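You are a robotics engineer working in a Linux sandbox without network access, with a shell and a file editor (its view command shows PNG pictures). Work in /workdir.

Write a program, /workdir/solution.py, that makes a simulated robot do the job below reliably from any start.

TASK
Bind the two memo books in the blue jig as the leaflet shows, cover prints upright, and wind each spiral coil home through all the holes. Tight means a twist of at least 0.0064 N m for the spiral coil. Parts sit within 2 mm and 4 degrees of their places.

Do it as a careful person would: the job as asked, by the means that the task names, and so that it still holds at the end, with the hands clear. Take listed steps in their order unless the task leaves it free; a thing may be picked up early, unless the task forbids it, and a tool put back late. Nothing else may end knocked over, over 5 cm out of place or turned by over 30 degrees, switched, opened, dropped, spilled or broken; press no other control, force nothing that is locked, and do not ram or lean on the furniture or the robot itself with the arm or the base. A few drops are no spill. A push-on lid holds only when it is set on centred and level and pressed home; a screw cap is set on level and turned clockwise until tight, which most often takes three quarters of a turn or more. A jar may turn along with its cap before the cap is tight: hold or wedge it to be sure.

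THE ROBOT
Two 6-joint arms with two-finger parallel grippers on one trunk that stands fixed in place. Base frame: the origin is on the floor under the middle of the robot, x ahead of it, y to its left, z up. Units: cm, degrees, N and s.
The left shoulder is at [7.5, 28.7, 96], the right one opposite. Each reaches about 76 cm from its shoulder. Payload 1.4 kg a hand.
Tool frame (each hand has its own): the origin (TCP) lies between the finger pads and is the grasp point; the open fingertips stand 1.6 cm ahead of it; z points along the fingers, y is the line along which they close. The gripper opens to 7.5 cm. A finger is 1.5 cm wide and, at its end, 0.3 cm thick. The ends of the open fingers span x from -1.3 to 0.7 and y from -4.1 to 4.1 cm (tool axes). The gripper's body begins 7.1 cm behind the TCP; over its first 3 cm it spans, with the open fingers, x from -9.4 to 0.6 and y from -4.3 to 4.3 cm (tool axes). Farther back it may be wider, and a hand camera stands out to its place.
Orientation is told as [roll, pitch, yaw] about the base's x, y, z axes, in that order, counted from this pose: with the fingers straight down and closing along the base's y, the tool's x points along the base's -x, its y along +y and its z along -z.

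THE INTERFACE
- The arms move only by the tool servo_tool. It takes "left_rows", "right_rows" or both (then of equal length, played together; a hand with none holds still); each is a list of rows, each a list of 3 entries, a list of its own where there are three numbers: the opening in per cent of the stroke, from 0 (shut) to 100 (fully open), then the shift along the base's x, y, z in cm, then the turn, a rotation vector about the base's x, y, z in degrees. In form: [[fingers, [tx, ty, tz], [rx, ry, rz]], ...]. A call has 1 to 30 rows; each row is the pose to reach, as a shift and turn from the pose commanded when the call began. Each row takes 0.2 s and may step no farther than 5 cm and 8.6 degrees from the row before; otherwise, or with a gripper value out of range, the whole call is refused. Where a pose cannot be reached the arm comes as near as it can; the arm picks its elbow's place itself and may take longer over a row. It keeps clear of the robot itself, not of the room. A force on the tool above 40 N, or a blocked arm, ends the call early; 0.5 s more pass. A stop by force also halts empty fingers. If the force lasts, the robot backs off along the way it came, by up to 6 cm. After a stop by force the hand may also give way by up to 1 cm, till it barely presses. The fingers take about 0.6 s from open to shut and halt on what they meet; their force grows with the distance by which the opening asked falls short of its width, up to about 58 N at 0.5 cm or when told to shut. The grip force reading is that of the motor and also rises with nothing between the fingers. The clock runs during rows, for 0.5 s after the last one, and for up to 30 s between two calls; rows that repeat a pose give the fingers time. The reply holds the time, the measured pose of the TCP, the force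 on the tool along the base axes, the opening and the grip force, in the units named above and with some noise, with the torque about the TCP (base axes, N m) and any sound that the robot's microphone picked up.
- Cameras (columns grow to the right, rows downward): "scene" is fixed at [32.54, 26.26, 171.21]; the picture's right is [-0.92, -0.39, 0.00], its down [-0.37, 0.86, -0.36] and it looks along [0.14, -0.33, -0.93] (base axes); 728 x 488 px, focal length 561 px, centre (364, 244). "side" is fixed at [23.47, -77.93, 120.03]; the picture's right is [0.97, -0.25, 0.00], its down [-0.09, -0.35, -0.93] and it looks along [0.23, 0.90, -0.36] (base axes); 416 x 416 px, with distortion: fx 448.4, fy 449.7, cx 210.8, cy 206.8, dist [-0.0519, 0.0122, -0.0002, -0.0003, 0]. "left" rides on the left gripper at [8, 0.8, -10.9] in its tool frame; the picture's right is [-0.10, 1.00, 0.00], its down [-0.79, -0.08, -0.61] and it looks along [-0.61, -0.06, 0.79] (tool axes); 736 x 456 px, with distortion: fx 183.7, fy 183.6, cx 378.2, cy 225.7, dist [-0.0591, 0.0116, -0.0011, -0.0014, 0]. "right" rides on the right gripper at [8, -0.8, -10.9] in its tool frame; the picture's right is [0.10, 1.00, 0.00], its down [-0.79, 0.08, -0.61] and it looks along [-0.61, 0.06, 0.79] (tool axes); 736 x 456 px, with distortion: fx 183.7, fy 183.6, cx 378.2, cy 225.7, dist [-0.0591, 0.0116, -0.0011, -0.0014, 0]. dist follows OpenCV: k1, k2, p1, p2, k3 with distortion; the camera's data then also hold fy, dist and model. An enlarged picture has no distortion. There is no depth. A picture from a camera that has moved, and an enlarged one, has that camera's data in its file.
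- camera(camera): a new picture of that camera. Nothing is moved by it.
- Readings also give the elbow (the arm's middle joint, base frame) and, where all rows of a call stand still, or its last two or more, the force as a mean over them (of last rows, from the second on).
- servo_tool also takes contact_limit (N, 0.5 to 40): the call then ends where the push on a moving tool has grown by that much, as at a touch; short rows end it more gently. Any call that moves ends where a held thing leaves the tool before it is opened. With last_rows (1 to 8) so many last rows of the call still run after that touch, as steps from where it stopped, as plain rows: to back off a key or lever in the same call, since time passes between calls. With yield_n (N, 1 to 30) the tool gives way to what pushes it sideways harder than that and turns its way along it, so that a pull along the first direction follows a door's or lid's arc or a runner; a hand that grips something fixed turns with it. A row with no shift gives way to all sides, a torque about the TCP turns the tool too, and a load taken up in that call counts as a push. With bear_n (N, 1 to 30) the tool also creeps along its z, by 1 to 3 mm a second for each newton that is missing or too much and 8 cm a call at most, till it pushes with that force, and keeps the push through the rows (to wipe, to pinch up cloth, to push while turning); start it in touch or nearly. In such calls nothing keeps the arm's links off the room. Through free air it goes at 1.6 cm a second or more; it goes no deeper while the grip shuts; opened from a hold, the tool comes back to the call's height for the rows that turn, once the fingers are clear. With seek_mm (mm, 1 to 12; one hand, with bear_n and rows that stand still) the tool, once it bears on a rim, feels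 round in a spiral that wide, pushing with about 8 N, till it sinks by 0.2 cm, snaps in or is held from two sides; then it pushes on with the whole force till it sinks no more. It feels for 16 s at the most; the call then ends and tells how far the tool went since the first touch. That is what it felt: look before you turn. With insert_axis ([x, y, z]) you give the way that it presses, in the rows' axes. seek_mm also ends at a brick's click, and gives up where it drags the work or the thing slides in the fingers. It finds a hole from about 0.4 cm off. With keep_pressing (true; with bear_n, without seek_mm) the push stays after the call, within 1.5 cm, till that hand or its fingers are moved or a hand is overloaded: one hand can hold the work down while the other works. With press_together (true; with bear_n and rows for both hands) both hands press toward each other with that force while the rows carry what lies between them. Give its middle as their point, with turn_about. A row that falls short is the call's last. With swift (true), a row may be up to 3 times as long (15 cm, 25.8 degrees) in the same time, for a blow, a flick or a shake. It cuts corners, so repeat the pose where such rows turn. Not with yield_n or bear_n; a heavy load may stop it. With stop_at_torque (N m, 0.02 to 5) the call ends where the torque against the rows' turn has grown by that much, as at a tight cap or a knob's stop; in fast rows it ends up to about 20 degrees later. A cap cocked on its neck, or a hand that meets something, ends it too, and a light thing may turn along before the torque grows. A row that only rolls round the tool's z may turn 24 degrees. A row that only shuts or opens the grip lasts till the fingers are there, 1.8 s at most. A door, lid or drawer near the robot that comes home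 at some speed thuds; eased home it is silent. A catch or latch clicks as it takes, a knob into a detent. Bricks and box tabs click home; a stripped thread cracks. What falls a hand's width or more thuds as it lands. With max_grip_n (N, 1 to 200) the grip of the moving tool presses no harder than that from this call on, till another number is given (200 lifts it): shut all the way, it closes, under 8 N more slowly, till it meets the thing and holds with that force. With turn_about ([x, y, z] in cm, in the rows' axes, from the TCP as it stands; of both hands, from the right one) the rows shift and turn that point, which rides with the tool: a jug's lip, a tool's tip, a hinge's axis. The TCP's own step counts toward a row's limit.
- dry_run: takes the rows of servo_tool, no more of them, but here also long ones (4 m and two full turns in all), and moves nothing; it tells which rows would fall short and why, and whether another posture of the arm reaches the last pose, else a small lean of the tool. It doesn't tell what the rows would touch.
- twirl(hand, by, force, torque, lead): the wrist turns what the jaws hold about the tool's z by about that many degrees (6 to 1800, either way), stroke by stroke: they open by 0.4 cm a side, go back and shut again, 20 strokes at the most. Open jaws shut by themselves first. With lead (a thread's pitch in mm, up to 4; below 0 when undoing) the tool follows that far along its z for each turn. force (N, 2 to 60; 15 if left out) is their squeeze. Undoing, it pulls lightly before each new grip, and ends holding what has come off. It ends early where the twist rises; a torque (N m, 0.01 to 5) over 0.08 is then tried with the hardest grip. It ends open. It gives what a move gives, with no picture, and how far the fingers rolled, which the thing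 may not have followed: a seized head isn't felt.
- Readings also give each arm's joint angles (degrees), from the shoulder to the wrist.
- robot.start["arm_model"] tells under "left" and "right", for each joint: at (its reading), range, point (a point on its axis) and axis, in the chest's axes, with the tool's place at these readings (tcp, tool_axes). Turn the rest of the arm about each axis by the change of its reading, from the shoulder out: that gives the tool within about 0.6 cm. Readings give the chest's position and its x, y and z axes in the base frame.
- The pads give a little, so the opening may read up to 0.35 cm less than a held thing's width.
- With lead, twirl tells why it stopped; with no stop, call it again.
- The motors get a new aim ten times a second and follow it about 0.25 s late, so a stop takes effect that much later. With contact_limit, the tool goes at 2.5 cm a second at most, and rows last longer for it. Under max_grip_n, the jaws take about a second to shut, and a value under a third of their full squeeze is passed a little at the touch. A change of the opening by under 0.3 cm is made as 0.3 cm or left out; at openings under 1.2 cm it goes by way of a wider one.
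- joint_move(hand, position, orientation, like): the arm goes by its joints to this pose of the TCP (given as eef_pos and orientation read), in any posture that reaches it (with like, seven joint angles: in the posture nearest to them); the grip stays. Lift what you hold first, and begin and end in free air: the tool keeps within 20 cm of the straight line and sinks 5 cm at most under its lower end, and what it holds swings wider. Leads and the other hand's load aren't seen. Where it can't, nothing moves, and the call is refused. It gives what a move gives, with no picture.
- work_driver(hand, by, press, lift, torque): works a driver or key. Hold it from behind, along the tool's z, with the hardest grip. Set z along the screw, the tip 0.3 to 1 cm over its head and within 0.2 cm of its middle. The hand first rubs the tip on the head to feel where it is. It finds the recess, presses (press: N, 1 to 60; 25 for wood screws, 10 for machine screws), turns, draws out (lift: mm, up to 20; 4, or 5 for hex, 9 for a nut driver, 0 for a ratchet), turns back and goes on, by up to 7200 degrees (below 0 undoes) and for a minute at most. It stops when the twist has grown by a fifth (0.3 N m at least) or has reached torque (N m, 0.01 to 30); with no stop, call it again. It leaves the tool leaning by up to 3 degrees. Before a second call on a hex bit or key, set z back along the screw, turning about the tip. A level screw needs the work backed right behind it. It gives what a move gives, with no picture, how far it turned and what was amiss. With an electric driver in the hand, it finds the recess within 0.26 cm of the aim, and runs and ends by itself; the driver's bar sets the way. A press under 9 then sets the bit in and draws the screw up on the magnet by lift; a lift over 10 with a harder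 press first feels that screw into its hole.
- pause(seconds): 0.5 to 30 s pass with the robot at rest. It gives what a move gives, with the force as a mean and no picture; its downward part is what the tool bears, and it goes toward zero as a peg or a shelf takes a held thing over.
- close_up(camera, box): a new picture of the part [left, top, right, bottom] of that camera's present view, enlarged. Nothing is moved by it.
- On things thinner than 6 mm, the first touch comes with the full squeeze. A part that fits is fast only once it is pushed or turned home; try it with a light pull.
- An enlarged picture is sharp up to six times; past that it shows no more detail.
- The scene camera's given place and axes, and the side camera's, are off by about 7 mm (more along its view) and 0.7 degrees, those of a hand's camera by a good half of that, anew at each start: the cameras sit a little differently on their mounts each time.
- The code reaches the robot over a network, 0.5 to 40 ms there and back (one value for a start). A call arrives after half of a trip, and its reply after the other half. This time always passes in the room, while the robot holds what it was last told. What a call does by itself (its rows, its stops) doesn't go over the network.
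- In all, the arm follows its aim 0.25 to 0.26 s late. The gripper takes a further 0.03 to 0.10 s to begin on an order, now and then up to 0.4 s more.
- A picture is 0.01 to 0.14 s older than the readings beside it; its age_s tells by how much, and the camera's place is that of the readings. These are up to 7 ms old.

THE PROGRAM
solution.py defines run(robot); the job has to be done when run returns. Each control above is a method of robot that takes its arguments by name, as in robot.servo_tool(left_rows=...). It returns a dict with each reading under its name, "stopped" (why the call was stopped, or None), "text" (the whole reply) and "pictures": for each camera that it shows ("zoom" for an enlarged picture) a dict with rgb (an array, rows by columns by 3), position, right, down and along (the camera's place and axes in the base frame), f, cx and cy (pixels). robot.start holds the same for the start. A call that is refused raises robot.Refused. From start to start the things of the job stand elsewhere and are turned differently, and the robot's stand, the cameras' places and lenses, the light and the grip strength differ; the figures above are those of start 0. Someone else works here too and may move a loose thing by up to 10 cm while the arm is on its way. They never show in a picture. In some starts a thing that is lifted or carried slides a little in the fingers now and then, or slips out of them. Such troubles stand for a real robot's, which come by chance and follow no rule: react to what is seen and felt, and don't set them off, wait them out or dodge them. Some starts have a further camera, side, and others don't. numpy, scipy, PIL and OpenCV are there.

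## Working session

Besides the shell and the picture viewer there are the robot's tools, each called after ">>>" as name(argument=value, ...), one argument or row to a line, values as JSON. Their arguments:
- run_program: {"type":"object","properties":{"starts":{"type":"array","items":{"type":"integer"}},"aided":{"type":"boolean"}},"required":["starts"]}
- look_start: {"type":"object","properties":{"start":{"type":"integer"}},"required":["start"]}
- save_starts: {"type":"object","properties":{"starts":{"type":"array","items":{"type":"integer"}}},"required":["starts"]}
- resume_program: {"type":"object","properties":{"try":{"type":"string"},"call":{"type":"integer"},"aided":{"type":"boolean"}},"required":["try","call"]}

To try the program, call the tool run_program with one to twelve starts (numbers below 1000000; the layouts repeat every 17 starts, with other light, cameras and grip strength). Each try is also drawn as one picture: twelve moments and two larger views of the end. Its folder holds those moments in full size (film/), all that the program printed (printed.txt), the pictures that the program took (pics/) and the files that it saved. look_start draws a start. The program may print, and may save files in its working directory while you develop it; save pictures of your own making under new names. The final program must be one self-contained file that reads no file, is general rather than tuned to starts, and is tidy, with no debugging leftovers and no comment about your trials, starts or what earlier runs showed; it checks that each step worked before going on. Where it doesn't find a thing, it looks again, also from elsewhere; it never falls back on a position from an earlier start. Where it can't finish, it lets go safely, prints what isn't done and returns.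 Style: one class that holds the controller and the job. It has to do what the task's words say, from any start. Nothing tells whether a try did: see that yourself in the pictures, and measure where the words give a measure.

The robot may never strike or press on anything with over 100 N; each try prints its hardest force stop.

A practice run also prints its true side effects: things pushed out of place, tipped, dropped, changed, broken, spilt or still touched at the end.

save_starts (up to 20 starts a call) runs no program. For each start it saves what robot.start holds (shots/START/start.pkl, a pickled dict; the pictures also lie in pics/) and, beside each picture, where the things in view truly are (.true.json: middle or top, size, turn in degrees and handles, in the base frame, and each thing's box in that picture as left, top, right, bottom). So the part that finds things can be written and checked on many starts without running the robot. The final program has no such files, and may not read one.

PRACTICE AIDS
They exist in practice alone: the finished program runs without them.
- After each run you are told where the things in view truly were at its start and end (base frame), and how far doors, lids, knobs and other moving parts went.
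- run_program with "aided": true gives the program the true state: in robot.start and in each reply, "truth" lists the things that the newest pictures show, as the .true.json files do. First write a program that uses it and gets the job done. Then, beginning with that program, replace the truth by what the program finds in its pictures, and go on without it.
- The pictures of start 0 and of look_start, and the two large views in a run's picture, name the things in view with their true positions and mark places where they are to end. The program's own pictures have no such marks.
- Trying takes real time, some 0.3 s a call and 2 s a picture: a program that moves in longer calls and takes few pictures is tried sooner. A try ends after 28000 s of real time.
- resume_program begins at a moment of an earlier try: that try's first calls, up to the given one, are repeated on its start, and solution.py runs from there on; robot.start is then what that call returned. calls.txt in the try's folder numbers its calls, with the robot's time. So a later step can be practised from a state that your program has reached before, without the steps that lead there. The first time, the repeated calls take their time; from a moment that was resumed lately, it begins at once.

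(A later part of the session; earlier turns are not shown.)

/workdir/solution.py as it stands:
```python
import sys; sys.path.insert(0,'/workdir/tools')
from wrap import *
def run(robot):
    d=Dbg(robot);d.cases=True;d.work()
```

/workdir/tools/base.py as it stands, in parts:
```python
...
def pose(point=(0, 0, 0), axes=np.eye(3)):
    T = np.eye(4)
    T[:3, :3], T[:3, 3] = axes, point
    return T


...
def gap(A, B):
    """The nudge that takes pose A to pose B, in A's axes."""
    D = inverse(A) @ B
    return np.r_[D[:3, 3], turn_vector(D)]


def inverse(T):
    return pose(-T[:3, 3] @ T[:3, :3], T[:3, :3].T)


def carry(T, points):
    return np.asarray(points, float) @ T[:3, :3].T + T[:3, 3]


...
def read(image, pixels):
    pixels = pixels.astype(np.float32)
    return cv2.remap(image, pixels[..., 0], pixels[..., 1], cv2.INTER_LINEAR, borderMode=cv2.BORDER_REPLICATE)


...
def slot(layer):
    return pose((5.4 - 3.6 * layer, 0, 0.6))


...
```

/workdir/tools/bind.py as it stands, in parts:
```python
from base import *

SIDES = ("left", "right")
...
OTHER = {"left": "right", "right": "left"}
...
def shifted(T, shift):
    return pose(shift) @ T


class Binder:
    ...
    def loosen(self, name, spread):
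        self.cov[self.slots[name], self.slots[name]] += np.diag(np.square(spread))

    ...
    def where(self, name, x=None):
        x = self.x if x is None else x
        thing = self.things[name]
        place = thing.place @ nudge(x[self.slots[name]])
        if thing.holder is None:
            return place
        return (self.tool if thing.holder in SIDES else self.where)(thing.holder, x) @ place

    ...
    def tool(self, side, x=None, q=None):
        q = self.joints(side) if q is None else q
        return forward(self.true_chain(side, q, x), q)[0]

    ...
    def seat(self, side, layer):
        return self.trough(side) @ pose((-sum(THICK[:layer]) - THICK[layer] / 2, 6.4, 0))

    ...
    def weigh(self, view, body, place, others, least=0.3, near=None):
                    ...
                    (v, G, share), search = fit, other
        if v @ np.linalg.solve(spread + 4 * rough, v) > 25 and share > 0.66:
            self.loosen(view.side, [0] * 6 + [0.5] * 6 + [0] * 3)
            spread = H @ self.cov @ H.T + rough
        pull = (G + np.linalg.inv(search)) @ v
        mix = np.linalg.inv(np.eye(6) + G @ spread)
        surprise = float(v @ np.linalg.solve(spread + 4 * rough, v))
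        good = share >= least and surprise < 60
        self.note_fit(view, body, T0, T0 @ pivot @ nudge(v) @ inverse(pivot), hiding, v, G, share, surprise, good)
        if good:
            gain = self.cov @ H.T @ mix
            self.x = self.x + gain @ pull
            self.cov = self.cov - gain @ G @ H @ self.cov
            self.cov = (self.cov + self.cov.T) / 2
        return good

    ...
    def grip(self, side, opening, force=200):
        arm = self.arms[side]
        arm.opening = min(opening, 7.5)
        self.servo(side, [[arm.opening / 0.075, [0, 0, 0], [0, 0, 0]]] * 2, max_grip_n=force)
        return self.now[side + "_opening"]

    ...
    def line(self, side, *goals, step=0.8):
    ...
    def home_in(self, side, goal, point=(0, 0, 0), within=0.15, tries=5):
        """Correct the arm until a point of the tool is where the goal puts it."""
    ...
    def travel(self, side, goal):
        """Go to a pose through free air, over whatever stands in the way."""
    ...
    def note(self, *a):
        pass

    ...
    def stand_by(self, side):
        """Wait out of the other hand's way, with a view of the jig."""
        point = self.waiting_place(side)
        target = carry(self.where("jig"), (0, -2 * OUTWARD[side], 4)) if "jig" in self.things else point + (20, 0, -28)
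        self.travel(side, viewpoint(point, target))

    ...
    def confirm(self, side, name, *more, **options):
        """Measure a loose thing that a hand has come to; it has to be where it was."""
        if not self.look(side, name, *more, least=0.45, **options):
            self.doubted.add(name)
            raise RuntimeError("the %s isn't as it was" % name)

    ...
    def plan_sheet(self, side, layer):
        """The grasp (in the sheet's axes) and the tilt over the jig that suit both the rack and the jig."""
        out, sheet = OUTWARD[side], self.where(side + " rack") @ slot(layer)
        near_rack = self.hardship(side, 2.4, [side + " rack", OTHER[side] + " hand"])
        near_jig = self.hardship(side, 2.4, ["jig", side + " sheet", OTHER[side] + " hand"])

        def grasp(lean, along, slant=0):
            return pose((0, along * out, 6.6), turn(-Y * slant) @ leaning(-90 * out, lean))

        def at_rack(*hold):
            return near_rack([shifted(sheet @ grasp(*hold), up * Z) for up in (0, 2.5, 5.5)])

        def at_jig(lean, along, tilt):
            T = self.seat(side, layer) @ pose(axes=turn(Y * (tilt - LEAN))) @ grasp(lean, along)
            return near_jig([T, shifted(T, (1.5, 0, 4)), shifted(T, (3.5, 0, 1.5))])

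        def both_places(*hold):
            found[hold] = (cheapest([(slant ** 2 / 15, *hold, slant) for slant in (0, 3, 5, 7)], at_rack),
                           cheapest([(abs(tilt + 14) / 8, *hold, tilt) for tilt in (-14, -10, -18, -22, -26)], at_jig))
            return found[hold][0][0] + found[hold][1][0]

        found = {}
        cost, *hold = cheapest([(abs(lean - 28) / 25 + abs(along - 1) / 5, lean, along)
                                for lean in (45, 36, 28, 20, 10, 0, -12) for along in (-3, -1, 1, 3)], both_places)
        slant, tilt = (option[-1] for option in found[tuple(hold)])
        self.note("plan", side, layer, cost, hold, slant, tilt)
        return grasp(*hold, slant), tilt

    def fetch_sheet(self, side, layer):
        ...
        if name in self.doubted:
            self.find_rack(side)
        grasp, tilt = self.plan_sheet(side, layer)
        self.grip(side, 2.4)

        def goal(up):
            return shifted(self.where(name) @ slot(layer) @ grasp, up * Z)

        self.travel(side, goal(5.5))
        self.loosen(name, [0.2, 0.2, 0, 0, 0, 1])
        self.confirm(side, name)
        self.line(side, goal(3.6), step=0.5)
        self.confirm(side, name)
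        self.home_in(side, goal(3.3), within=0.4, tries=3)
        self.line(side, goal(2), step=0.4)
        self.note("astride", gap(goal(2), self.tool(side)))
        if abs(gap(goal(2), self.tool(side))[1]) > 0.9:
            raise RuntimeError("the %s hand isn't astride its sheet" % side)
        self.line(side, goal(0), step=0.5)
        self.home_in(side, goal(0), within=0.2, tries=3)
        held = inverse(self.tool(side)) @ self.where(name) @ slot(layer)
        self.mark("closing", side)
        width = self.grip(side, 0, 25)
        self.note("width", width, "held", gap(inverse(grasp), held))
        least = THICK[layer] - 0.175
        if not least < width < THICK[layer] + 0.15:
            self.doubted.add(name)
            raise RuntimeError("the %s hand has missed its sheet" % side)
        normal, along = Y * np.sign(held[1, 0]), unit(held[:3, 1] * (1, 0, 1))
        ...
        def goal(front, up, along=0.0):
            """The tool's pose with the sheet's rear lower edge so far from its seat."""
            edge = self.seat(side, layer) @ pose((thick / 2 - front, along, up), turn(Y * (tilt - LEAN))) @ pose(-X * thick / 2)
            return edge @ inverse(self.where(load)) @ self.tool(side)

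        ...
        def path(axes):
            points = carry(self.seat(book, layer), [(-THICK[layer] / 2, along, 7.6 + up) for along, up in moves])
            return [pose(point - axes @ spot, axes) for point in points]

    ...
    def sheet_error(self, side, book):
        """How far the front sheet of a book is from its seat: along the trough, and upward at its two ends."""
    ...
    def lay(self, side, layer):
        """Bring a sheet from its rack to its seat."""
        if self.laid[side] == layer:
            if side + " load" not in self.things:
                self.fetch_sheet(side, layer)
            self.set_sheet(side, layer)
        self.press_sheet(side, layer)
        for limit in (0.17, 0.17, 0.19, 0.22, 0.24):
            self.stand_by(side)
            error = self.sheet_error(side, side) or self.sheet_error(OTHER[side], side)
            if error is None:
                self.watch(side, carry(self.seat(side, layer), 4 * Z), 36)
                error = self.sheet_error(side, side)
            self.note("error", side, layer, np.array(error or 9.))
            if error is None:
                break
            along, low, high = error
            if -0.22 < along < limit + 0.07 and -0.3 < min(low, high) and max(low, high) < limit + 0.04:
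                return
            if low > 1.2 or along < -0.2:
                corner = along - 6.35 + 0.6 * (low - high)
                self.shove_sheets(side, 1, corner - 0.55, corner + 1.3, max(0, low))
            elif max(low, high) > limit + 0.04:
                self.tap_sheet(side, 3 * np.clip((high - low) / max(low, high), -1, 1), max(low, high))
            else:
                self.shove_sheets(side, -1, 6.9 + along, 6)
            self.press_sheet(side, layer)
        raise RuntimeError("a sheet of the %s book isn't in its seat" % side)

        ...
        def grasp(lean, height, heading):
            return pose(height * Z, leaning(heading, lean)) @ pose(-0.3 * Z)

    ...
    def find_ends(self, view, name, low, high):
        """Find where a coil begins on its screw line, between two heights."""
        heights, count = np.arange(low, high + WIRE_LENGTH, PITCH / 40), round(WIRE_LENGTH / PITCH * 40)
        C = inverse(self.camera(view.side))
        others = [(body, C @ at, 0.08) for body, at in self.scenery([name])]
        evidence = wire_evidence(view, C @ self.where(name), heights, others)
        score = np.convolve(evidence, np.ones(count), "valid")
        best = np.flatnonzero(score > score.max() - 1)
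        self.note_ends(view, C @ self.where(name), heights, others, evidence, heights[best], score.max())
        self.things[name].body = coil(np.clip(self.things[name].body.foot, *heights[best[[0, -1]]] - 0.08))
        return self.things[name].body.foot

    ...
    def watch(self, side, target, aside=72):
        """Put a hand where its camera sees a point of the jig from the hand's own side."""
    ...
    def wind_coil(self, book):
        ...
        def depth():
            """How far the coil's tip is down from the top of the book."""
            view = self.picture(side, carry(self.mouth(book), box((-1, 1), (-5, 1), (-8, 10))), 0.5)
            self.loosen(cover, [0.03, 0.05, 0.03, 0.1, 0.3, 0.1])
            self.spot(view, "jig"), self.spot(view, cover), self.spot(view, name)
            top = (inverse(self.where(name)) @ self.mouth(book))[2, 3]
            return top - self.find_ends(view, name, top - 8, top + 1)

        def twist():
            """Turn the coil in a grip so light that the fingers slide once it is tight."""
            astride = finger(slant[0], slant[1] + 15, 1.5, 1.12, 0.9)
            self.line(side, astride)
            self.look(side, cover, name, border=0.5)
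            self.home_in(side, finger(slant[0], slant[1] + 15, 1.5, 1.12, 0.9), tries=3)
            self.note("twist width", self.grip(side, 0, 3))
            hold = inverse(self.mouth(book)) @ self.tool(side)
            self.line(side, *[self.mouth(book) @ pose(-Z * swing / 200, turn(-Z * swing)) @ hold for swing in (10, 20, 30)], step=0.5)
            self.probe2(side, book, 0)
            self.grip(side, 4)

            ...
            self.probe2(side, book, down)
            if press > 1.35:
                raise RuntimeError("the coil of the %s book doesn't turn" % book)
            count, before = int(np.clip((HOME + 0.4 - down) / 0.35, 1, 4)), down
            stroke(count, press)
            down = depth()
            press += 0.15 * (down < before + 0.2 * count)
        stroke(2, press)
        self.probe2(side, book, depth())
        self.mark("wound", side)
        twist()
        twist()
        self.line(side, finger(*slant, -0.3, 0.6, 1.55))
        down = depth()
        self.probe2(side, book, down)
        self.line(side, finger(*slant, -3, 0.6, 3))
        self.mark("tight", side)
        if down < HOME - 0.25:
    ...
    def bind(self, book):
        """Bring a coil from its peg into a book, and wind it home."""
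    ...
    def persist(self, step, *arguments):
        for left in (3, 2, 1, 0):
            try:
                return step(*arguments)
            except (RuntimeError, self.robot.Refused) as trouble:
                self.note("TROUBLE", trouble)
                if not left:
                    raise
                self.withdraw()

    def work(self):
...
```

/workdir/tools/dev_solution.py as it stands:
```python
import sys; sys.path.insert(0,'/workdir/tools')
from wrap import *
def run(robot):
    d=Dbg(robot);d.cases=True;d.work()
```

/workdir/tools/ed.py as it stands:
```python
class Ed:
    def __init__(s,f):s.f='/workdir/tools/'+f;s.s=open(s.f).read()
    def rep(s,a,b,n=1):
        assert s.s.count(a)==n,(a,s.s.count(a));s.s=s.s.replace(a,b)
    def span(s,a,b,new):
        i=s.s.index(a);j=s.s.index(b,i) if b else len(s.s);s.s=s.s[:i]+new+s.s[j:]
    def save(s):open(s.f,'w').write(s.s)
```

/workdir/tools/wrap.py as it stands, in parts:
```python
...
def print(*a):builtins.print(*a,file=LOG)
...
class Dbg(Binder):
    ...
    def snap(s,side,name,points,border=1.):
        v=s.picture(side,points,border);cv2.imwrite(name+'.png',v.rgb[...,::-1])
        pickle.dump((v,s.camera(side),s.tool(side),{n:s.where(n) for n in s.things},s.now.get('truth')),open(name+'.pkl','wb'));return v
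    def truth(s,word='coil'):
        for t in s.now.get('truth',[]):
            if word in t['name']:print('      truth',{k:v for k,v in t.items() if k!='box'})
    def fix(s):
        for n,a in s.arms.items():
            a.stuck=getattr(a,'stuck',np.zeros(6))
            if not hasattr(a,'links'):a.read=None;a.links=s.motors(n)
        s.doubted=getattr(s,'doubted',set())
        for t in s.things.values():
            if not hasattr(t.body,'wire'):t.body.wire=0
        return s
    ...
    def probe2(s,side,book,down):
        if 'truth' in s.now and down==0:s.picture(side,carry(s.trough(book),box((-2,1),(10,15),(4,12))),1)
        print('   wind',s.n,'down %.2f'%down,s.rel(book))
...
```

```bash
cd /workdir/tools; export OMP_NUM_THREADS=1 OPENBLAS_NUM_THREADS=1; python3 - <<'E'
from ed import Ed
e=Ed('bind.py')
e.span("        for limit in (0.17, 0.17, 0.19, 0.22, 0.24):","            if low > 1.2 or along","""        for limit in (0.2, 0.22, 0.24, 0.26):
            def seated():
                self.note("error", side, layer, np.array(error or 9.))
                return error and -0.22 < error[0] < limit + 0.04 and -0.3 < min(error[1:]) and max(error[1:]) < limit

            self.stand_by(side)
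            error = self.sheet_error(side, side)
            if not seated():
                self.watch(side, carry(self.seat(side, layer), 4 * Z), 36)
                error = self.sheet_error(side, side) or error or self.sheet_error(OTHER[side], side)
            if seated():
                return
            if error is None:
                break
            along, low, high = error
""")
e.rep("elif max(low, high) > limit + 0.04:","elif max(low, high) > limit:")
e.rep("""            self.note("twist width", self.grip(side, 0, 3))
""","""            if abs(self.grip(side, 0, 3) - 1.72) > 0.25:
                raise RuntimeError("the %s hand has missed the coil in the book" % side)
""")
e.rep("        self.probe2(side, book, depth())\n","")
e.save()
E
cat > build.py <<'E'
import ast,re,sys
base=open('/workdir/tools/base.py').read();src=open('/workdir/tools/bind.py').read().replace('from base import *\n','')
HOOKS={'note','mark','note_fit','note_ends','probe','probe2'}
drop=set()
for n in ast.walk(ast.parse(src)):
    if isinstance(n,ast.FunctionDef) and n.name in HOOKS:drop|=set(range(n.lineno,n.end_lineno+2))
    if isinstance(n,ast.Expr) and isinstance(n.value,ast.Call) and getattr(n.value.func,'attr','') in HOOKS:drop|=set(range(n.lineno,n.end_lineno+1))
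    if isinstance(n,ast.Assign) and getattr(n.targets[0],'attr','')=='search':drop.add(n.lineno)
src='\n'.join(l for k,l in enumerate(src.split('\n'),1) if k not in drop)
src=src.replace('except (RuntimeError, self.robot.Refused) as trouble:\n                if not left','except (RuntimeError, self.robot.Refused):\n                if not left')
head='''"""Bind two memo books in the blue jig: stack the sheets in its troughs, then wind a spiral coil into each.

The hands' cameras measure the jig, the parts and the arms' own errors by fitting edge models to
their pictures; one Kalman filter holds all of it, and every move is worked out from that belief."""

'''
out=head+base+'\n\n# ---------------------------------------------------------------- the job\n'+src+'\n\ndef run(robot):\n    Binder(robot).work()\n'
ast.parse(out);open(sys.argv[1] if sys.argv[1:] else '/workdir/solution.py','w').write(out);print(out.count('\n'),'lines')
E
python3 build.py /workdir/tools/final.py; python3 -m pyflakes final.py 2>&1 | head; timeout 500 python3 fake.py 2-3 | tail -5; cp dev_solution.py ../solution.py
```

```text
1482 lines
python3.13: No module named pyflakes
2 [(47, 10, 0), (30, 33, 3), (30, -9, 19), (27, 13, 7)] Both books are bound. 16s
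     binding the right book: TROUBLE the coil of the right book isn't home
3 [(52, 10, 0), (38, 25, -13), (41, -11, 27), (34, 7, -29)] Both books are bound. 16s
     binding the right book: TROUBLE the coil of the right book isn't home
```

```bash
cd /workdir/tools; grep -n -A6 'def find_ends' fake.py
```

```text
72:    def find_ends(s,view,name,low,high):
73-        if name.endswith('load'):return s.things[name].body.foot
74-        s.dn=getattr(s,'dn',0)+1;return high-1-(7.1 if s.dn%4!=1 else 6)
75-    def probe(s,*a):pass
76-    probe2=probe
77-    def mark(s,what,side):
78-        if what=='step':s.phase=side
```

>>> run_program(
  starts=[87,58,31,32,33,63],
)

```text
start 87: the program ran to its end; ended at 968 s after 479 calls; force stops 0; side effects: none; picture: runs/072_start87/film.png
truly, at the start (base frame, cm): back board middle [35.5, 33.0, 78.4], turned -87.0 degrees; squared block middle [31.9, 32.8, 78.4], turned -87.0 degrees; ruled block middle [28.3, 32.6, 78.4], turned -87.0 degrees; front cover middle [24.7, 32.4, 78.4], turned -87.0 degrees; back board middle [35.5, -7.5, 78.4], turned -71.0 degrees; squared block middle [32.1, -8.6, 78.4], turned -71.0 degrees; ruled block middle [28.7, -9.8, 78.4], turned -71.0 degrees; front cover middle [25.3, -11.0, 78.4], turned -71.0 degrees; spiral coil middle [26.1, 16.6, 80.1], turned -83.0 degrees; spiral coil middle [27.0, 8.7, 80.1], turned -83.0 degrees; sheet rack middle [30.1, 32.7, 75.3], turned -87.0 degrees; sheet rack middle [30.4, -9.2, 75.3], turned -71.0 degrees; peg board middle [26.6, 12.7, 76.1], turned -83.0 degrees; leaflet middle [67.2, 5.8, 87.3], turned -89.0 degrees
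truly, at the end (base frame, cm): back board middle [47.4, 17.1, 79.3], turned -90.0 degrees; squared block middle [47.1, 17.0, 79.4], turned -90.0 degrees; ruled block middle [46.7, 17.0, 79.5], turned -90.0 degrees; front cover middle [46.4, 17.0, 79.6], turned -90.0 degrees; back board middle [47.4, 1.7, 79.3], turned -90.0 degrees; squared block middle [47.1, 1.6, 79.4], turned -90.0 degrees; ruled block middle [46.7, 1.6, 79.5], turned -90.0 degrees; front cover middle [46.4, 1.6, 79.6], turned -90.0 degrees; spiral coil middle [47.3, 23.3, 81.0], turned 10.0 degrees; spiral coil middle [47.3, 8.0, 81.0], turned -13.0 degrees; sheet rack middle [30.5, -9.2, 75.3], turned -71.0 degrees; sheet rack middle [30.3, 32.7, 75.3], turned -87.0 degrees; peg board middle [26.9, 12.5, 76.1], turned -83.0 degrees; leaflet middle [67.2, 5.8, 87.3], turned -89.0 degrees
Both books are bound.

start 58: the program ran to its end; ended at 1045 s after 516 calls; force stops 0; side effects: none; picture: runs/072_start58/film.png
truly, at the start (base frame, cm): back board middle [39.8, 31.9, 78.4], turned -101.0 degrees; squared block middle [36.3, 32.5, 78.4], turned -101.0 degrees; ruled block middle [32.7, 33.2, 78.4], turned -101.0 degrees; front cover middle [29.2, 33.9, 78.4], turned -101.0 degrees; back board middle [36.3, -14.9, 78.4], turned -126.0 degrees; squared block middle [33.4, -12.7, 78.4], turned -126.0 degrees; ruled block middle [30.5, -10.6, 78.4], turned -126.0 degrees; front cover middle [27.7, -8.5, 78.4], turned -126.0 degrees; spiral coil middle [35.3, 15.7, 80.1], turned -100.0 degrees; spiral coil middle [33.9, 7.8, 80.1], turned -100.0 degrees; sheet rack middle [32.0, -11.7, 75.3], turned -126.0 degrees; sheet rack middle [34.5, 32.9, 75.3],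 turned -101.0 degrees; peg board middle [34.6, 11.7, 76.1], turned -100.0 degrees; leaflet middle [67.1, 14.2, 87.3], turned -92.0 degrees
truly, at the end (base frame, cm): back board middle [47.4, 17.1, 79.3], turned -90.0 degrees; squared block middle [47.1, 17.0, 79.4], turned -90.0 degrees; ruled block middle [46.7, 17.0, 79.5], turned -90.0 degrees; front cover middle [46.4, 17.0, 79.6], turned -90.0 degrees; back board middle [47.4, 1.7, 79.4], turned -90.0 degrees; squared block middle [47.1, 1.6, 79.4], turned -90.0 degrees; ruled block middle [46.7, 1.6, 79.5], turned -90.0 degrees; front cover middle [46.4, 1.7, 79.6], turned -90.0 degrees; spiral coil middle [47.3, 23.3, 81.0], turned -72.0 degrees; spiral coil middle [47.3, 8.0, 81.0], turned -146.0 degrees; sheet rack middle [32.2, -11.8, 75.3], turned -128.0 degrees; sheet rack middle [34.5, 32.8, 75.3], turned -101.0 degrees; peg board middle [34.9, 11.7, 76.1], turned -101.0 degrees; leaflet middle [67.1, 14.2, 87.3], turned -92.0 degrees
Both books are bound.

start 31: the program ran to its end; ended at 959 s after 477 calls; force stops 0; side effects: none; picture: runs/072_start31/film.png
truly, at the start (base frame, cm): back board middle [45.4, 23.3, 78.4], turned -101.0 degrees; squared block middle [41.9, 23.9, 78.4], turned -101.0 degrees; ruled block middle [38.3, 24.6, 78.4], turned -101.0 degrees; front cover middle [34.8, 25.3, 78.4], turned -101.0 degrees; back board middle [45.1, -12.4, 78.4], turned -93.0 degrees; squared block middle [41.5, -12.3, 78.4], turned -93.0 degrees; ruled block middle [37.9, -12.1, 78.4], turned -93.0 degrees; front cover middle [34.3, -11.9, 78.4], turned -93.0 degrees; spiral coil middle [44.0, 7.1, 80.1], turned -99.0 degrees; spiral coil middle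 [42.7, -0.8, 80.1], turned -99.0 degrees; sheet rack middle [39.7, -12.2, 75.3], turned -93.0 degrees; sheet rack middle [40.1, 24.2, 75.3], turned -101.0 degrees; peg board middle [43.4, 3.1, 76.1], turned -99.0 degrees; leaflet middle [68.9, 13.0, 87.3], turned -99.0 degrees
truly, at the end (base frame, cm): back board middle [52.4, 12.0, 79.3], turned -90.0 degrees; squared block middle [52.1, 12.0, 79.4], turned -90.0 degrees; ruled block middle [51.7, 12.0, 79.5], turned -90.0 degrees; front cover middle [51.4, 12.0, 79.6], turned -90.0 degrees; back board middle [52.3, -3.3, 79.3], turned -90.0 degrees; squared block middle [52.1, -3.4, 79.4], turned -90.0 degrees; ruled block middle [51.7, -3.4, 79.5], turned -90.0 degrees; front cover middle [51.4, -3.4, 79.6], turned -90.0 degrees; spiral coil middle [52.3, 18.3, 81.0], turned -101.0 degrees; spiral coil middle [52.3, 3.0, 81.0], turned -102.0 degrees; sheet rack middle [39.7, -12.2, 75.3], turned -93.0 degrees; sheet rack middle [39.9, 24.3, 75.3], turned -100.0 degrees; peg board middle [43.4, 3.1, 76.1], turned -100.0 degrees; leaflet middle [68.9, 13.0, 87.3], turned -99.0 degrees; parts bin middle [12.0, 59.0, 109.3], turned 0.0 degrees
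Both books are bound.

start 32: the program ran to its end; ended at 999 s after 500 calls; force stops 0; side effects: none; picture: runs/072_start32/film.png
truly, at the start (base frame, cm): back board middle [55.3, 24.1, 78.4], turned -65.0 degrees; squared block middle [52.0, 22.6, 78.4], turned -65.0 degrees; ruled block middle [48.8, 21.1, 78.4], turned -65.0 degrees; front cover middle [45.5, 19.6, 78.4], turned -65.0 degrees; back board middle [49.8, -17.4, 78.4], turned -81.0 degrees; squared block middle [46.2, -18.0, 78.4], turned -81.0 degrees; ruled block middle [42.7, -18.6, 78.4], turned -81.0 degrees; front cover middle [39.1, -19.1, 78.4], turned -81.0 degrees; spiral coil middle [41.6, 9.0, 80.1], turned -96.0 degrees; spiral coil middle [40.7, 1.1, 80.1], turned -96.0 degrees; peg board middle [41.2, 5.0, 76.1], turned -96.0 degrees; sheet rack middle [44.4, -18.3, 75.3], turned -81.0 degrees; sheet rack middle [50.4, 21.9, 75.3], turned -65.0 degrees; parts bin middle [22.0, 54.0, 109.3], turned 0.0 degrees
truly, at the end (base frame, cm): back board middle [62.4, 7.0, 79.3], turned -90.0 degrees; squared block middle [62.1, 7.0, 79.4], turned -90.0 degrees; ruled block middle [61.7, 7.0, 79.5], turned -90.0 degrees; front cover middle [61.4, 7.0, 79.6], turned -90.0 degrees; back board middle [62.4, -8.4, 79.3], turned -90.0 degrees; squared block middle [62.1, -8.4, 79.4], turned -90.0 degrees; ruled block middle [61.7, -8.4, 79.5], turned -90.0 degrees; front cover middle [61.4, -8.3, 79.6], turned -90.0 degrees; spiral coil middle [62.3, 13.4, 81.0], turned -53.0 degrees; spiral coil middle [62.3, -2.0, 81.0], turned -126.0 degrees; sheet rack middle [43.9, -18.3, 75.3], turned -82.0 degrees; peg board middle [41.1, 4.9, 76.1], turned -97.0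 degrees; sheet rack middle [50.1, 21.7, 75.3], turned -64.0 degrees; leaflet middle [77.4, 6.4, 87.3], turned -81.0 degrees; parts bin middle [22.0, 54.0, 109.3], turned 0.0 degrees
Both books are bound.

start 33: the program ran to its end; ended at 415 s after 249 calls; force stops 0; side effects: none; picture: runs/072_start33/film.png
truly, at the start (base frame, cm): back board middle [43.5, 35.6, 78.4], turned -60.0 degrees; squared block middle [40.4, 33.8, 78.4], turned -60.0 degrees; ruled block middle [37.3, 32.0, 78.4], turned -60.0 degrees; front cover middle [34.1, 30.2, 78.4], turned -60.0 degrees; back board middle [40.2, -15.4, 78.4], turned -112.0 degrees; squared block middle [36.9, -14.0, 78.4], turned -112.0 degrees; ruled block middle [33.6, -12.7, 78.4], turned -112.0 degrees; front cover middle [30.2, -11.3, 78.4], turned -112.0 degrees; spiral coil middle [30.9, 18.9, 80.1], turned -56.0 degrees; spiral coil middle [35.3, 12.2, 80.1], turned -56.0 degrees; peg board middle [33.1, 15.5, 76.1], turned -56.0 degrees; sheet rack middle [38.8, 32.9, 75.3], turned -60.0 degrees; sheet rack middle [35.2, -13.4, 75.3], turned -112.0 degrees; leaflet middle [70.0, 7.1, 87.3], turned -90.0 degrees
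truly, at the end (base frame, cm): back board middle [52.4, 17.0, 79.3], turned -90.0 degrees; squared block middle [52.1, 17.0, 79.4], turned -90.0 degrees; ruled block middle [51.7, 17.0, 79.5], turned -90.0 degrees; front cover middle [33.9, 30.0, 78.4], turned -59.0 degrees; back board middle [52.4, 1.6, 79.3], turned -90.0 degrees; squared block middle [52.1, 1.6, 79.4], turned -90.0 degrees; ruled block middle [39.2, -4.5, 75.7], turned -103.0 degrees; front cover middle [29.9, -11.0, 78.4], turned -113.0 degrees; spiral coil middle [30.9, 18.9, 80.1], turned -56.0 degrees; spiral coil middle [35.3, 12.2, 80.1], turned -56.0 degrees; sheet rack middle [34.9, -13.2, 75.3], turned -113.0 degrees; sheet rack middle [38.6, 32.8, 75.3], turned -59.0 degrees; peg board middle [33.1, 15.5, 76.1], turned -56.0 degrees; leaflet middle [70.0, 7.1, 87.3], turned -90.0 degrees; parts bin middle [12.0, 64.0, 109.3], turned 0.0 degrees
call 203 TROUBLE the right arm didn't get through a move
call 216 TROUBLE the right rack isn't as it was
call 228 TROUBLE the right rack isn't as it was
call 240 TROUBLE the right rack isn't as it was
Stopped: the right rack isn't as it was. Not done: laying the ruled block of the right book; laying the cover of the left book; laying the cover of the right book; binding the left book; binding the right book.

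start 63: the program ran to its end; ended at 988 s after 484 calls; force stops 0; side effects: none; picture: runs/072_start63/film.png
truly, at the start (base frame, cm): back board middle [39.5, 26.6, 78.4], turned -96.0 degrees; squared block middle [35.9, 27.0, 78.4], turned -96.0 degrees; ruled block middle [32.3, 27.4, 78.4], turned -96.0 degrees; front cover middle [28.7, 27.7, 78.4], turned -96.0 degrees; back board middle [39.7, -26.0, 78.4], turned -100.0 degrees; squared block middle [36.2, -25.4, 78.4], turned -100.0 degrees; ruled block middle [32.6, -24.8, 78.4], turned -100.0 degrees; front cover middle [29.1, -24.2, 78.4], turned -100.0 degrees; spiral coil middle [36.0, -4.1, 80.1], turned -67.0 degrees; spiral coil middle [39.2, -11.4, 80.1], turned -67.0 degrees; sheet rack middle [34.1, 27.2, 75.3], turned -96.0 degrees; peg board middle [37.6, -7.7, 76.1], turned -67.0 degrees; sheet rack middle [34.4, -25.1, 75.3], turned -100.0 degrees; leaflet middle [64.6, 7.6, 87.3], turned -97.0 degrees; type galley middle [36.5, -75.5, 74.4], turned -90.0 degrees
truly, at the end (base frame, cm): back board middle [47.4, 7.1, 79.3], turned -90.0 degrees; squared block middle [47.1, 7.0, 79.4], turned -90.0 degrees; ruled block middle [46.7, 7.0, 79.5], turned -90.0 degrees; front cover middle [46.4, 7.0, 79.6], turned -90.0 degrees; back board middle [47.4, -8.3, 79.3], turned -90.0 degrees; squared block middle [47.1, -8.4, 79.4], turned -90.0 degrees; ruled block middle [46.7, -8.4, 79.5], turned -90.0 degrees; front cover middle [46.4, -8.4, 79.6], turned -90.0 degrees; spiral coil middle [47.3, 13.3, 81.0], turned -49.0 degrees; spiral coil middle [47.3, -2.0, 81.0], turned -72.0 degrees; sheet rack middle [34.9, -25.2, 75.3], turned -100.0 degrees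; sheet rack middle [34.2, 27.2, 75.3], turned -95.0 degrees; peg board middle [37.6, -7.6, 76.1], turned -66.0 degrees; leaflet middle [64.6, 7.6, 87.3], turned -97.0 degrees
Both books are bound.
```

```bash
cd /workdir/runs; awk '/== step laying the ruled block of the right/{f=1} f' 072_start33/log.txt | cut -c1-210 | head -42; sed -n 195,206p 072_start33/calls.txt
```

```text
== step laying the ruled block of the right book call 193 t=314.1
   plan right 2 0.09 [28, 1] 0 -14
   travel right room 2.86 need 2.0 0 0 q [ 25.62   4.7  127.47  26.81  70.55 -36.06]
   fit96 r right rack [-0.31  0.02 -0.12 -0.15  0.21 -0.71] sd [0.01 0.01 0.02 0.12 0.1  0.07] share 0.80 surprise 1 
   fit97 r right rack [-0.08  0.06  0.02  0.1   0.03  0.04] sd [0.01 0.01 0.02 0.11 0.1  0.07] share 0.83 surprise 2 
   astride [-0.06 -0.01  0.09  0.27 -0.15 -0.09]
== closing right call 200 t=324.8
   width 0.35 held [ 0.03 -0.11 -0.07 -0.25  0.29 -0.01]
== lifted right call 202 t=330.1
   travel right room 1.43 need 1.1 0 0 q [ 34.15  39.72  74.9   38.87  72.97 -53.24]
   call 203 servo_tool STOP stopped in row 11 (right hand): the held thing left the tool; the commanded pose is now the measured one t position: [0.01, -0.01, 96.0]
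chest axes: [[1.0, 0.0, 0.0], [0.0, 1.0, 0.0], [0.0, 0.0, 1.0]]
stopped in row 11 (right hand): the held thing left the tool; the commanded pose is now the measured one
   call 203 servo_tool SHORT stopped in row 11 (right hand): the held thing left the tool; the commanded pose is now the measured one
   TROUBLE the right arm didn't get through a move
   travel left room 7.38 need 2.0 0 0 q [  1.87 -20.79 118.64  53.65  65.98 -34.75]
   travel right room 9.73 need 2.0 0 0 q [ 41.49  -7.04 109.09  41.64  88.54   1.72]
   travel right room 10.36 need 2.0 0 0 q [41.78 15.27 79.28 79.37 94.67 42.79]
   fit98 r jig [ 0.15 -0.33 -0.06 -0.38 -0.1  -0.12] sd [0.17 0.07 0.21 0.76 2.22 0.68] share 0.58 surprise 1 
   seek right rack 0.81 35.17 -13.78 -27
   fit99 r right rack [ 0.09 -0.23 -0.18  0.17 -0.04  2.95] sd [0.01 0.01 0.04 0.19 0.1  0.11] share 0.56 surprise 1 
   travel right room 10.1 need 2.0 0 0 q [ 41.39  -7.15 109.19  41.61  88.66   1.69]
   plan right 2 0.01 [28, 1] 0 -14
   travel right room 2.86 need 2.0 0 0 q [ 26.2    3.87 128.37  26.45  71.05 -34.87]
   fit100 r right rack [-0.2   0.16 -0.15 -0.21 -0.03 -0.22] sd [0.01 0.02 0.03 0.2  0.17 0.12] share 0.42 surprise 1 BAD
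   TROUBLE the right rack isn't as it was
   travel left room 7.39 need 2.0 0 0 q [  1.89 -20.81 118.64  53.65  66.   -34.75]
   travel right room 7.01 need 2.0 0 0 q [ 41.41  -7.15 109.15  41.62  88.61   1.7 ]
   travel right room 10.24 need 2.0 0 0 q [41.77 15.21 79.41 79.29 94.73 42.8 ]
   fit101 r jig [ 0.08 -0.31 -0.14 -0.42 -0.02 -0.09] sd [0.18 0.07 0.21 0.76 2.22 0.69] share 0.58 surprise 1 
   seek right rack 0.81 35.18 -13.81 -27
   fit102 r right rack [ 0.05 -0.26 -0.15  0.13  0.03  2.93] sd [0.01 0.01 0.04 0.19 0.1  0.11] share 0.56 surprise 1 
   travel right room 10.11 need 2.0 0 0 q [ 41.37  -7.16 109.25  41.58  88.66   1.69]
   plan right 2 0.01 [28, 1] 0 -14
   travel right room 2.86 need 2.0 0 0 q [ 26.19   3.79 128.46  26.46  71.07 -34.86]
   fit103 r right rack [-0.2   0.22 -0.12 -0.1   0.03 -0.16] sd [0.01 0.02 0.03 0.2  0.17 0.12] share 0.41 surprise 1 BAD
   TROUBLE the right rack isn't as it was
   travel left room 7.4 need 2.0 0 0 q [  1.92 -20.82 118.64  53.66  66.03 -34.74]
   travel right room 7.06 need 2.0 0 0 q [ 41.39  -7.18 109.22  41.59  88.62   1.71]
   travel right room 10.32 need 2.0 0 0 q [41.76 15.18 79.49 79.25 94.76 42.8 ]
   fit104 r jig [ 0.03 -0.25 -0.15 -0.4   0.01 -0.06] sd [0.18 0.08 0.22 0.77 2.22 0.7 ] share 0.56 surprise 0 
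   seek right rack 0.81 35.18 -13.83 -27
195 318.9 s servo_tool
196 318.9 s close_up
197 321.0 s servo_tool
198 321.0 s close_up
199 323.1 s servo_tool
200 324.8 s servo_tool
201 327.1 s servo_tool
202 330.1 s servo_tool
203 333.2 s servo_tool
204 334.3 s servo_tool
205 335.5 s servo_tool
206 336.4 s servo_tool
```

View /workdir/runs/072_start33/film.png

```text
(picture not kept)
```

```bash
cd /workdir/runs; python3 - <<'E'
import glob,re,numpy as np
n=0
for d in sorted(glob.glob('05[06]_*')+glob.glob('06[19]_*')+glob.glob('07[12]_*')):
    L=open(d+'/log.txt').read().split('\n');o=[]
    for i,l in enumerate(L):
        if l.startswith('== lifted'):
            for t in L[i+1:i+9]:
                m=re.match(r'\s+fit\d+ . \w+ load \[(.*?)\]',t)
                if m:
                    v=np.array(m.group(1).split(),float);n+=1
                    if np.hypot(v[1],v[2])>.55 or abs(v[3])>3:o.append((l.split()[4],v[1:4].tolist(),'BAD' in t))
                    break
        if l.startswith('   slid') and abs(float(l.split()[1]))>.25:o.append(l)
        if 'left the tool' in l and 'STOP' in l:o.append(l[:40])
    if o:print(d,o)
print(n)
E
cat > /workdir/solution.py <<'E'
import sys; sys.path.insert(0,'/workdir/tools')
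from wrap import *
def run(robot):
    d=Dbg(robot,'/workdir/runs/072_start33/state202.pkl').fix();s='right'
    print('belief',carry(d.where('right load'),(0,0,3.8)),d.now['right_opening'],d.now['right_gripper_force'])
    d.snap('left','after_lift',carry(d.where('right load'),box((-3,3),(-8,8),(-7,10))),1);d.truth('ruled')
E
```

```text
056_start17 [('165', [-0.39, 0.42, -0.1], False)]
056_start25 [('226', [0.02, 0.06, 3.45], False)]
061_start20 ['   call 193 servo_tool STOP stopped in r']
061_start46 [('70', [-0.18, -1.16, -7.83], False)]
069_start55 [('114', [-0.17, 1.54, 1.66], True)]
072_start33 ['   call 203 servo_tool STOP stopped in r']
072_start63 [('201', [-0.2, -1.02, -2.54], False)]
072_start87 [('173', [-0.04, -0.76, -0.18], False)]
193
```

>>> resume_program(
  try="072_start33",
  call=202,
  aided=true,
)

```text
start 33: the program ran to its end; ended at 330 s after 1 calls; force stops 0; side effects: w coil white1 is still touched; picture: runs/073_start33/film.png
truly, at the start (base frame, cm): back board middle [43.5, 35.6, 78.4], turned -60.0 degrees; squared block middle [40.4, 33.8, 78.4], turned -60.0 degrees; ruled block middle [37.3, 32.0, 78.4], turned -60.0 degrees; front cover middle [34.1, 30.2, 78.4], turned -60.0 degrees; back board middle [40.2, -15.4, 78.4], turned -112.0 degrees; squared block middle [36.9, -14.0, 78.4], turned -112.0 degrees; ruled block middle [33.6, -12.7, 78.4], turned -112.0 degrees; front cover middle [30.2, -11.3, 78.4], turned -112.0 degrees; spiral coil middle [30.9, 18.9, 80.1], turned -56.0 degrees; spiral coil middle [35.3, 12.2, 80.1], turned -56.0 degrees; peg board middle [33.1, 15.5, 76.1], turned -56.0 degrees; sheet rack middle [38.8, 32.9, 75.3], turned -60.0 degrees; sheet rack middle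 [35.2, -13.4, 75.3], turned -112.0 degrees; leaflet middle [70.0, 7.1, 87.3], turned -90.0 degrees
truly, at the end (base frame, cm): back board middle [52.4, 17.0, 79.3], turned -90.0 degrees; squared block middle [52.1, 17.0, 79.4], turned -90.0 degrees; ruled block middle [51.7, 17.0, 79.5], turned -90.0 degrees; front cover middle [33.9, 30.0, 78.4], turned -59.0 degrees; back board middle [52.4, 1.6, 79.3], turned -90.0 degrees; squared block middle [52.1, 1.6, 79.4], turned -90.0 degrees; ruled block middle [33.0, -12.4, 83.7], turned -113.0 degrees; front cover middle [29.9, -11.0, 78.4], turned -113.0 degrees; spiral coil middle [30.9, 18.9, 80.1], turned -56.0 degrees; spiral coil middle [35.3, 12.2, 80.1], turned -56.0 degrees; sheet rack middle [34.9, -13.2, 75.3], turned -113.0 degrees; sheet rack middle [38.6, 32.8, 75.3], turned -59.0 degrees; peg board middle [33.1, 15.5, 76.1], turned -56.0 degrees; leaflet middle [70.0, 7.1, 87.3], turned -90.0 degrees; parts bin middle [12.0, 64.0, 109.3], turned 0.0 degrees
```

```bash
cd /workdir/runs; cat 073_start33/log.txt | cut -c1-250; grep -h -B3 -A6 'left the tool' 061_start20/log.txt | cut -c1-170 | head -14; grep -A5 'lifted right call 70 ' 061_start46/log.txt | cut -c1-150
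```

```text
belief [ 33.48 -13.11  83.72] 0.35 25.4
      truth {'name': 'ruled block', 'centre': [51.7, 17.0, 79.5], 'size': [12.7, 0.4, 7.6], 'yaw': -90.0, 'tilt': 15, 'foot_top_z': [75.8, 83.2]}
      truth {'name': 'ruled block', 'centre': [33.0, -12.4, 83.7], 'size': [12.7, 0.4, 7.6], 'yaw': -113.0, 'tilt': 0, 'foot_top_z': [79.9, 87.5]}
   width 0.34 held [ 0.05  0.19 -0.08  0.32  0.04  0.08]
== lifted right call 192 t=324.1
   travel right room 1.5 need 1.35 0 0 q [ 33.28  41.79  73.91  38.33  73.19 -53.81]
   call 193 servo_tool STOP stopped in row 13 (right hand): the held thing left the tool; the commanded pose is now the measured one st position: [-0.0, 0.0, 96.01]
chest axes: [[1.0, 0.0, 0.0], [0.0, 1.0, 0.0], [0.0, 0.0, 1.0]]
stopped in row 13 (right hand): the held thing left the tool; the commanded pose is now the measured one
   call 193 servo_tool SHORT stopped in row 13 (right hand): the held thing left the tool; the commanded pose is now the measured one
   TROUBLE the right arm didn't get through a move
   travel left room 7.23 need 2.0 0 0 q [  1.49 -20.63 118.94  54.03  66.5  -32.73]
   travel right room 7.62 need 2.0 0 0 q [ 41.8   -7.62 110.01  41.16  89.38   2.89]
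   travel right room 10.25 need 2.0 0 0 q [42.15 14.4  80.69 78.52 95.31 43.77]
   fit88 r jig [ 0.02 -0.29 -0.17 -0.39  0.03 -0.08] sd [0.2  0.09 0.23 0.83 2.32 0.77] share 0.44 surprise 0 
   seek right rack 0.72 41.07 -5.5 0
== lifted right call 70 t=119.8
   travel right room 1.5 need 1.35 0 4 q [ 22.41  23.83 102.36  32.55  69.31 -66.74]
   fit32 r jig [-0.02  0.21  0.16  0.22 -0.08  0.  ] sd [0.01 0.03 0.04 0.16 0.21 0.07] share 0.82 surprise 1 
   fit33 l jig [-0.02 -0.09  0.05 -0.02  0.05 -0.14] sd [0.1  0.14 0.14 0.19 0.32 0.18] share 0.72 surprise 1 
   fit34 l right load [-0.04 -0.18 -1.16 -7.83 -0.14 -0.17] sd [0.08 0.17 0.16 0.36 0.19 0.17] share 0.99 surprise 7 
   fit35 l jig [-0.01  0.01  0.    0.02  0.03 -0.04] sd [0.09 0.12 0.12 0.17 0.31 0.15] share 0.73 surprise 0 
```

```bash
cd /workdir/tools; export OMP_NUM_THREADS=1 OPENBLAS_NUM_THREADS=1; cp bind.py bind_v9.py; python3 - <<'E'
from ed import Ed
e=Ed('bind.py')
e.rep("pose((0, along * out, 6.6), turn","pose((0, along * out, 5), turn")
e.rep("for up in (0, 2.5, 5.5)])","for up in (0, 3.5, 7.1)])")
e.rep("self.travel(side, goal(5.5))","self.travel(side, goal(7.1))")
e.rep("self.line(side, goal(3.6), step=0.5)\n        self.confirm","self.line(side, goal(5.2), step=0.5)\n        self.confirm")
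e.rep("self.home_in(side, goal(3.3), within=0.4, tries=3)","self.home_in(side, goal(4.9), within=0.4, tries=3)")
e.rep("self.line(side, goal(2), step=0.4)","self.line(side, goal(3.6), step=0.4)")
e.rep("gap(goal(2), self.tool(side))","gap(goal(3.6), self.tool(side))",2)
e.span("        for limit in (0.2, 0.22, 0.24, 0.26):","            self.stand_by(side)\n            error =","""        for limit in (0.2, 0.22, 0.24, 0.26):
""")
e.rep("            if not seated():\n","            self.note(\"error\", side, layer, np.array(error or 9.))\n            if not seated(error, limit):\n")
e.rep("or error or self.sheet_error(OTHER[side], side)\n","or error or self.sheet_error(OTHER[side], side)\n                self.note(\"error\", side, layer, np.array(error or 9.))\n")
e.rep("            if seated():\n","            if seated(error, limit):\n")
e.rep('''        """Bring a sheet from its rack to its seat."""
''','''        """Bring a sheet from its rack to its seat."""
        def seated(error, limit):
            return error and -0.22 < error[0] < limit + 0.04 and -0.3 < min(error[1:]) and max(error[1:]) < limit

''')
e.save()
e=Ed('fake.py');e.rep("7.1 if s.dn%4!=1 else 6","7.1 if s.dn%3!=1 else 6");e.save()
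E
timeout 560 python3 fake.py 0-16 | cut -c1-150; cp dev_solution.py ../solution.py
```

```text
0 [(62, 0, 0), (48, 20, 16), (45, -25, -8), (47, -4, 13)] Both books are bound. 15s
1 [(52, 4, 0), (38, 26, -6), (35, -17, -3), (35, 9, -23)] Both books are bound. 14s
2 [(47, 10, 0), (30, 33, 3), (30, -9, 19), (27, 13, 7)] Both books are bound. 15s
3 [(52, 10, 0), (38, 25, -13), (41, -11, 27), (34, 7, -29)] Both books are bound. 14s
4 [(62, 10, 0), (44, 32, 3), (51, -11, 10), (44, 7, -8)] Both books are bound. 19s
     plan right 0 5.13 [45, -3] 3 -22
5 [(52, 0, 0), (34, 18, 13), (34, -17, 8), (41, 0, 6)] Both books are bound. 13s
6 [(57, 4, 0), (52, 30, 27), (43, -16, -10), (44, 4, 34)] Both books are bound. 13s
7 [(47, 10, 0), (34, 33, -11), (32, -12, -36), (35, 12, -10)] Both books are bound. 15s
8 [(57, 10, 0), (53, 36, 4), (43, -6, 1), (48, 12, 3)] Both books are bound. 15s
     plan left 0 3.26 [10, 1] 5 -10
      back board of the left book press_sheet/lay tight by 0.40
9 [(57, 4, 0), (38, 30, 2), (39, -19, 4), (42, 13, 9)] Both books are bound. 16s
10 [(52, 10, 0), (37, 29, -16), (38, -6, 3), (40, 12, 28)] Both books are bound. 13s
11 [(52, 4, 0), (42, 28, 16), (39, -18, -9), (36, -1, -37)] Both books are bound. 14s
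12 [(47, 0, 0), (34, 27, -6), (34, -25, -10), (38, -8, 23)] Both books are bound. 18s
13 [(52, 14, 0), (43, 39, -14), (39, 0, 2), (38, 18, -15)] Both books are bound. 16s
     binding the right book travel/fetch_coil/bind travel tight 0.00
14 [(52, 4, 0), (40, 24, -11), (40, -12, -3), (43, 3, -9)] Both books are bound. 13s
15 [(62, 0, 0), (50, 22, 25), (44, -18, 9), (41, 5, -6)] Both books are bound. 16s
16 [(52, 10, 0), (39, 33, 30), (35, -13, -22), (33, 16, 34)] Both books are bound. 14s
```

```bash
cd /workdir/tools; export OMP_NUM_THREADS=1 OPENBLAS_NUM_THREADS=1; python3 - <<'E'
from ed import Ed
e=Ed('bind.py')
e.rep("def grasp(lean, along, slant=0):\n            return pose((0, along * out, 5), turn","def grasp(lean, along, height, slant=0):\n            return pose((0, along * out, height), turn")
e.rep("""        def at_rack(*hold):
            return near_rack([shifted(sheet @ grasp(*hold), up * Z) for up in (0, 3.5, 7.1)])""","""        def at_rack(lean, along, height, slant):
            return near_rack([sheet @ grasp(lean, along, up, slant) for up in (height, 9, 12)])""")
e.rep("def at_jig(lean, along, tilt):","def at_jig(lean, along, height, tilt):")
e.rep("@ grasp(lean, along)\n","@ grasp(lean, along, height)\n")
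e.rep("""[(abs(lean - 28) / 25 + abs(along - 1) / 5, lean, along)
                                for lean in (45, 36, 28, 20, 10, 0, -12) for along in (-3, -1, 1, 3)]""","""[(abs(lean - 28) / 25 + abs(along - 1) / 5 + (height - 5) / 1.5, lean, along, height)
                                for lean in (45, 36, 28, 20, 10, 0, -12) for along in (-3, -1, 1, 3) for height in (5, 6.5)]""")
e.span("        def goal(up):\n            return shifted(self.where(name) @ slot(layer)","        held = inverse(self.tool(side)) @ self.where(name) @ slot(layer)",'''        def goal(height=grasp[2, 3]):
            return shifted(self.where(name) @ slot(layer) @ grasp, (height - grasp[2, 3]) * Z)

        self.travel(side, goal(12))
        self.loosen(name, [0.2, 0.2, 0, 0, 0, 1])
        self.confirm(side, name)
        self.line(side, goal(10.2), step=0.5)
        self.confirm(side, name)
        self.home_in(side, goal(9.9), within=0.4, tries=3)
        self.line(side, goal(8.6), step=0.4)
        self.note("astride", gap(goal(8.6), self.tool(side)))
        if abs(gap(goal(8.6), self.tool(side))[1]) > 0.9:
            raise RuntimeError("the %s hand isn't astride its sheet" % side)
        self.line(side, goal(), step=0.5)
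        self.home_in(side, goal(), within=0.2, tries=3)
''')
e.save()
E
for r in 4-4 8-9 12-13; do timeout 560 python3 fake.py $r | cut -c1-150; done
```

```text
4 [(62, 10, 0), (44, 32, 3), (51, -11, 10), (44, 7, -8)] Both books are bound. 21s
     plan right 0 4.57 [28, -1, 6.5] 5 -26
8 [(57, 10, 0), (53, 36, 4), (43, -6, 1), (48, 12, 3)] Both books are bound. 16s
     plan left 0 3.18 [10, 1, 5] 5 -10
      back board of the left book press_sheet/lay tight by 0.40
9 [(57, 4, 0), (38, 30, 2), (39, -19, 4), (42, 13, 9)] Both books are bound. 16s
12 [(47, 0, 0), (34, 27, -6), (34, -25, -10), (38, -8, 23)] Both books are bound. 18s
13 [(52, 14, 0), (43, 39, -14), (39, 0, 2), (38, 18, -15)] Both books are bound. 15s
     binding the right book travel/fetch_coil/bind travel tight 0.00
```

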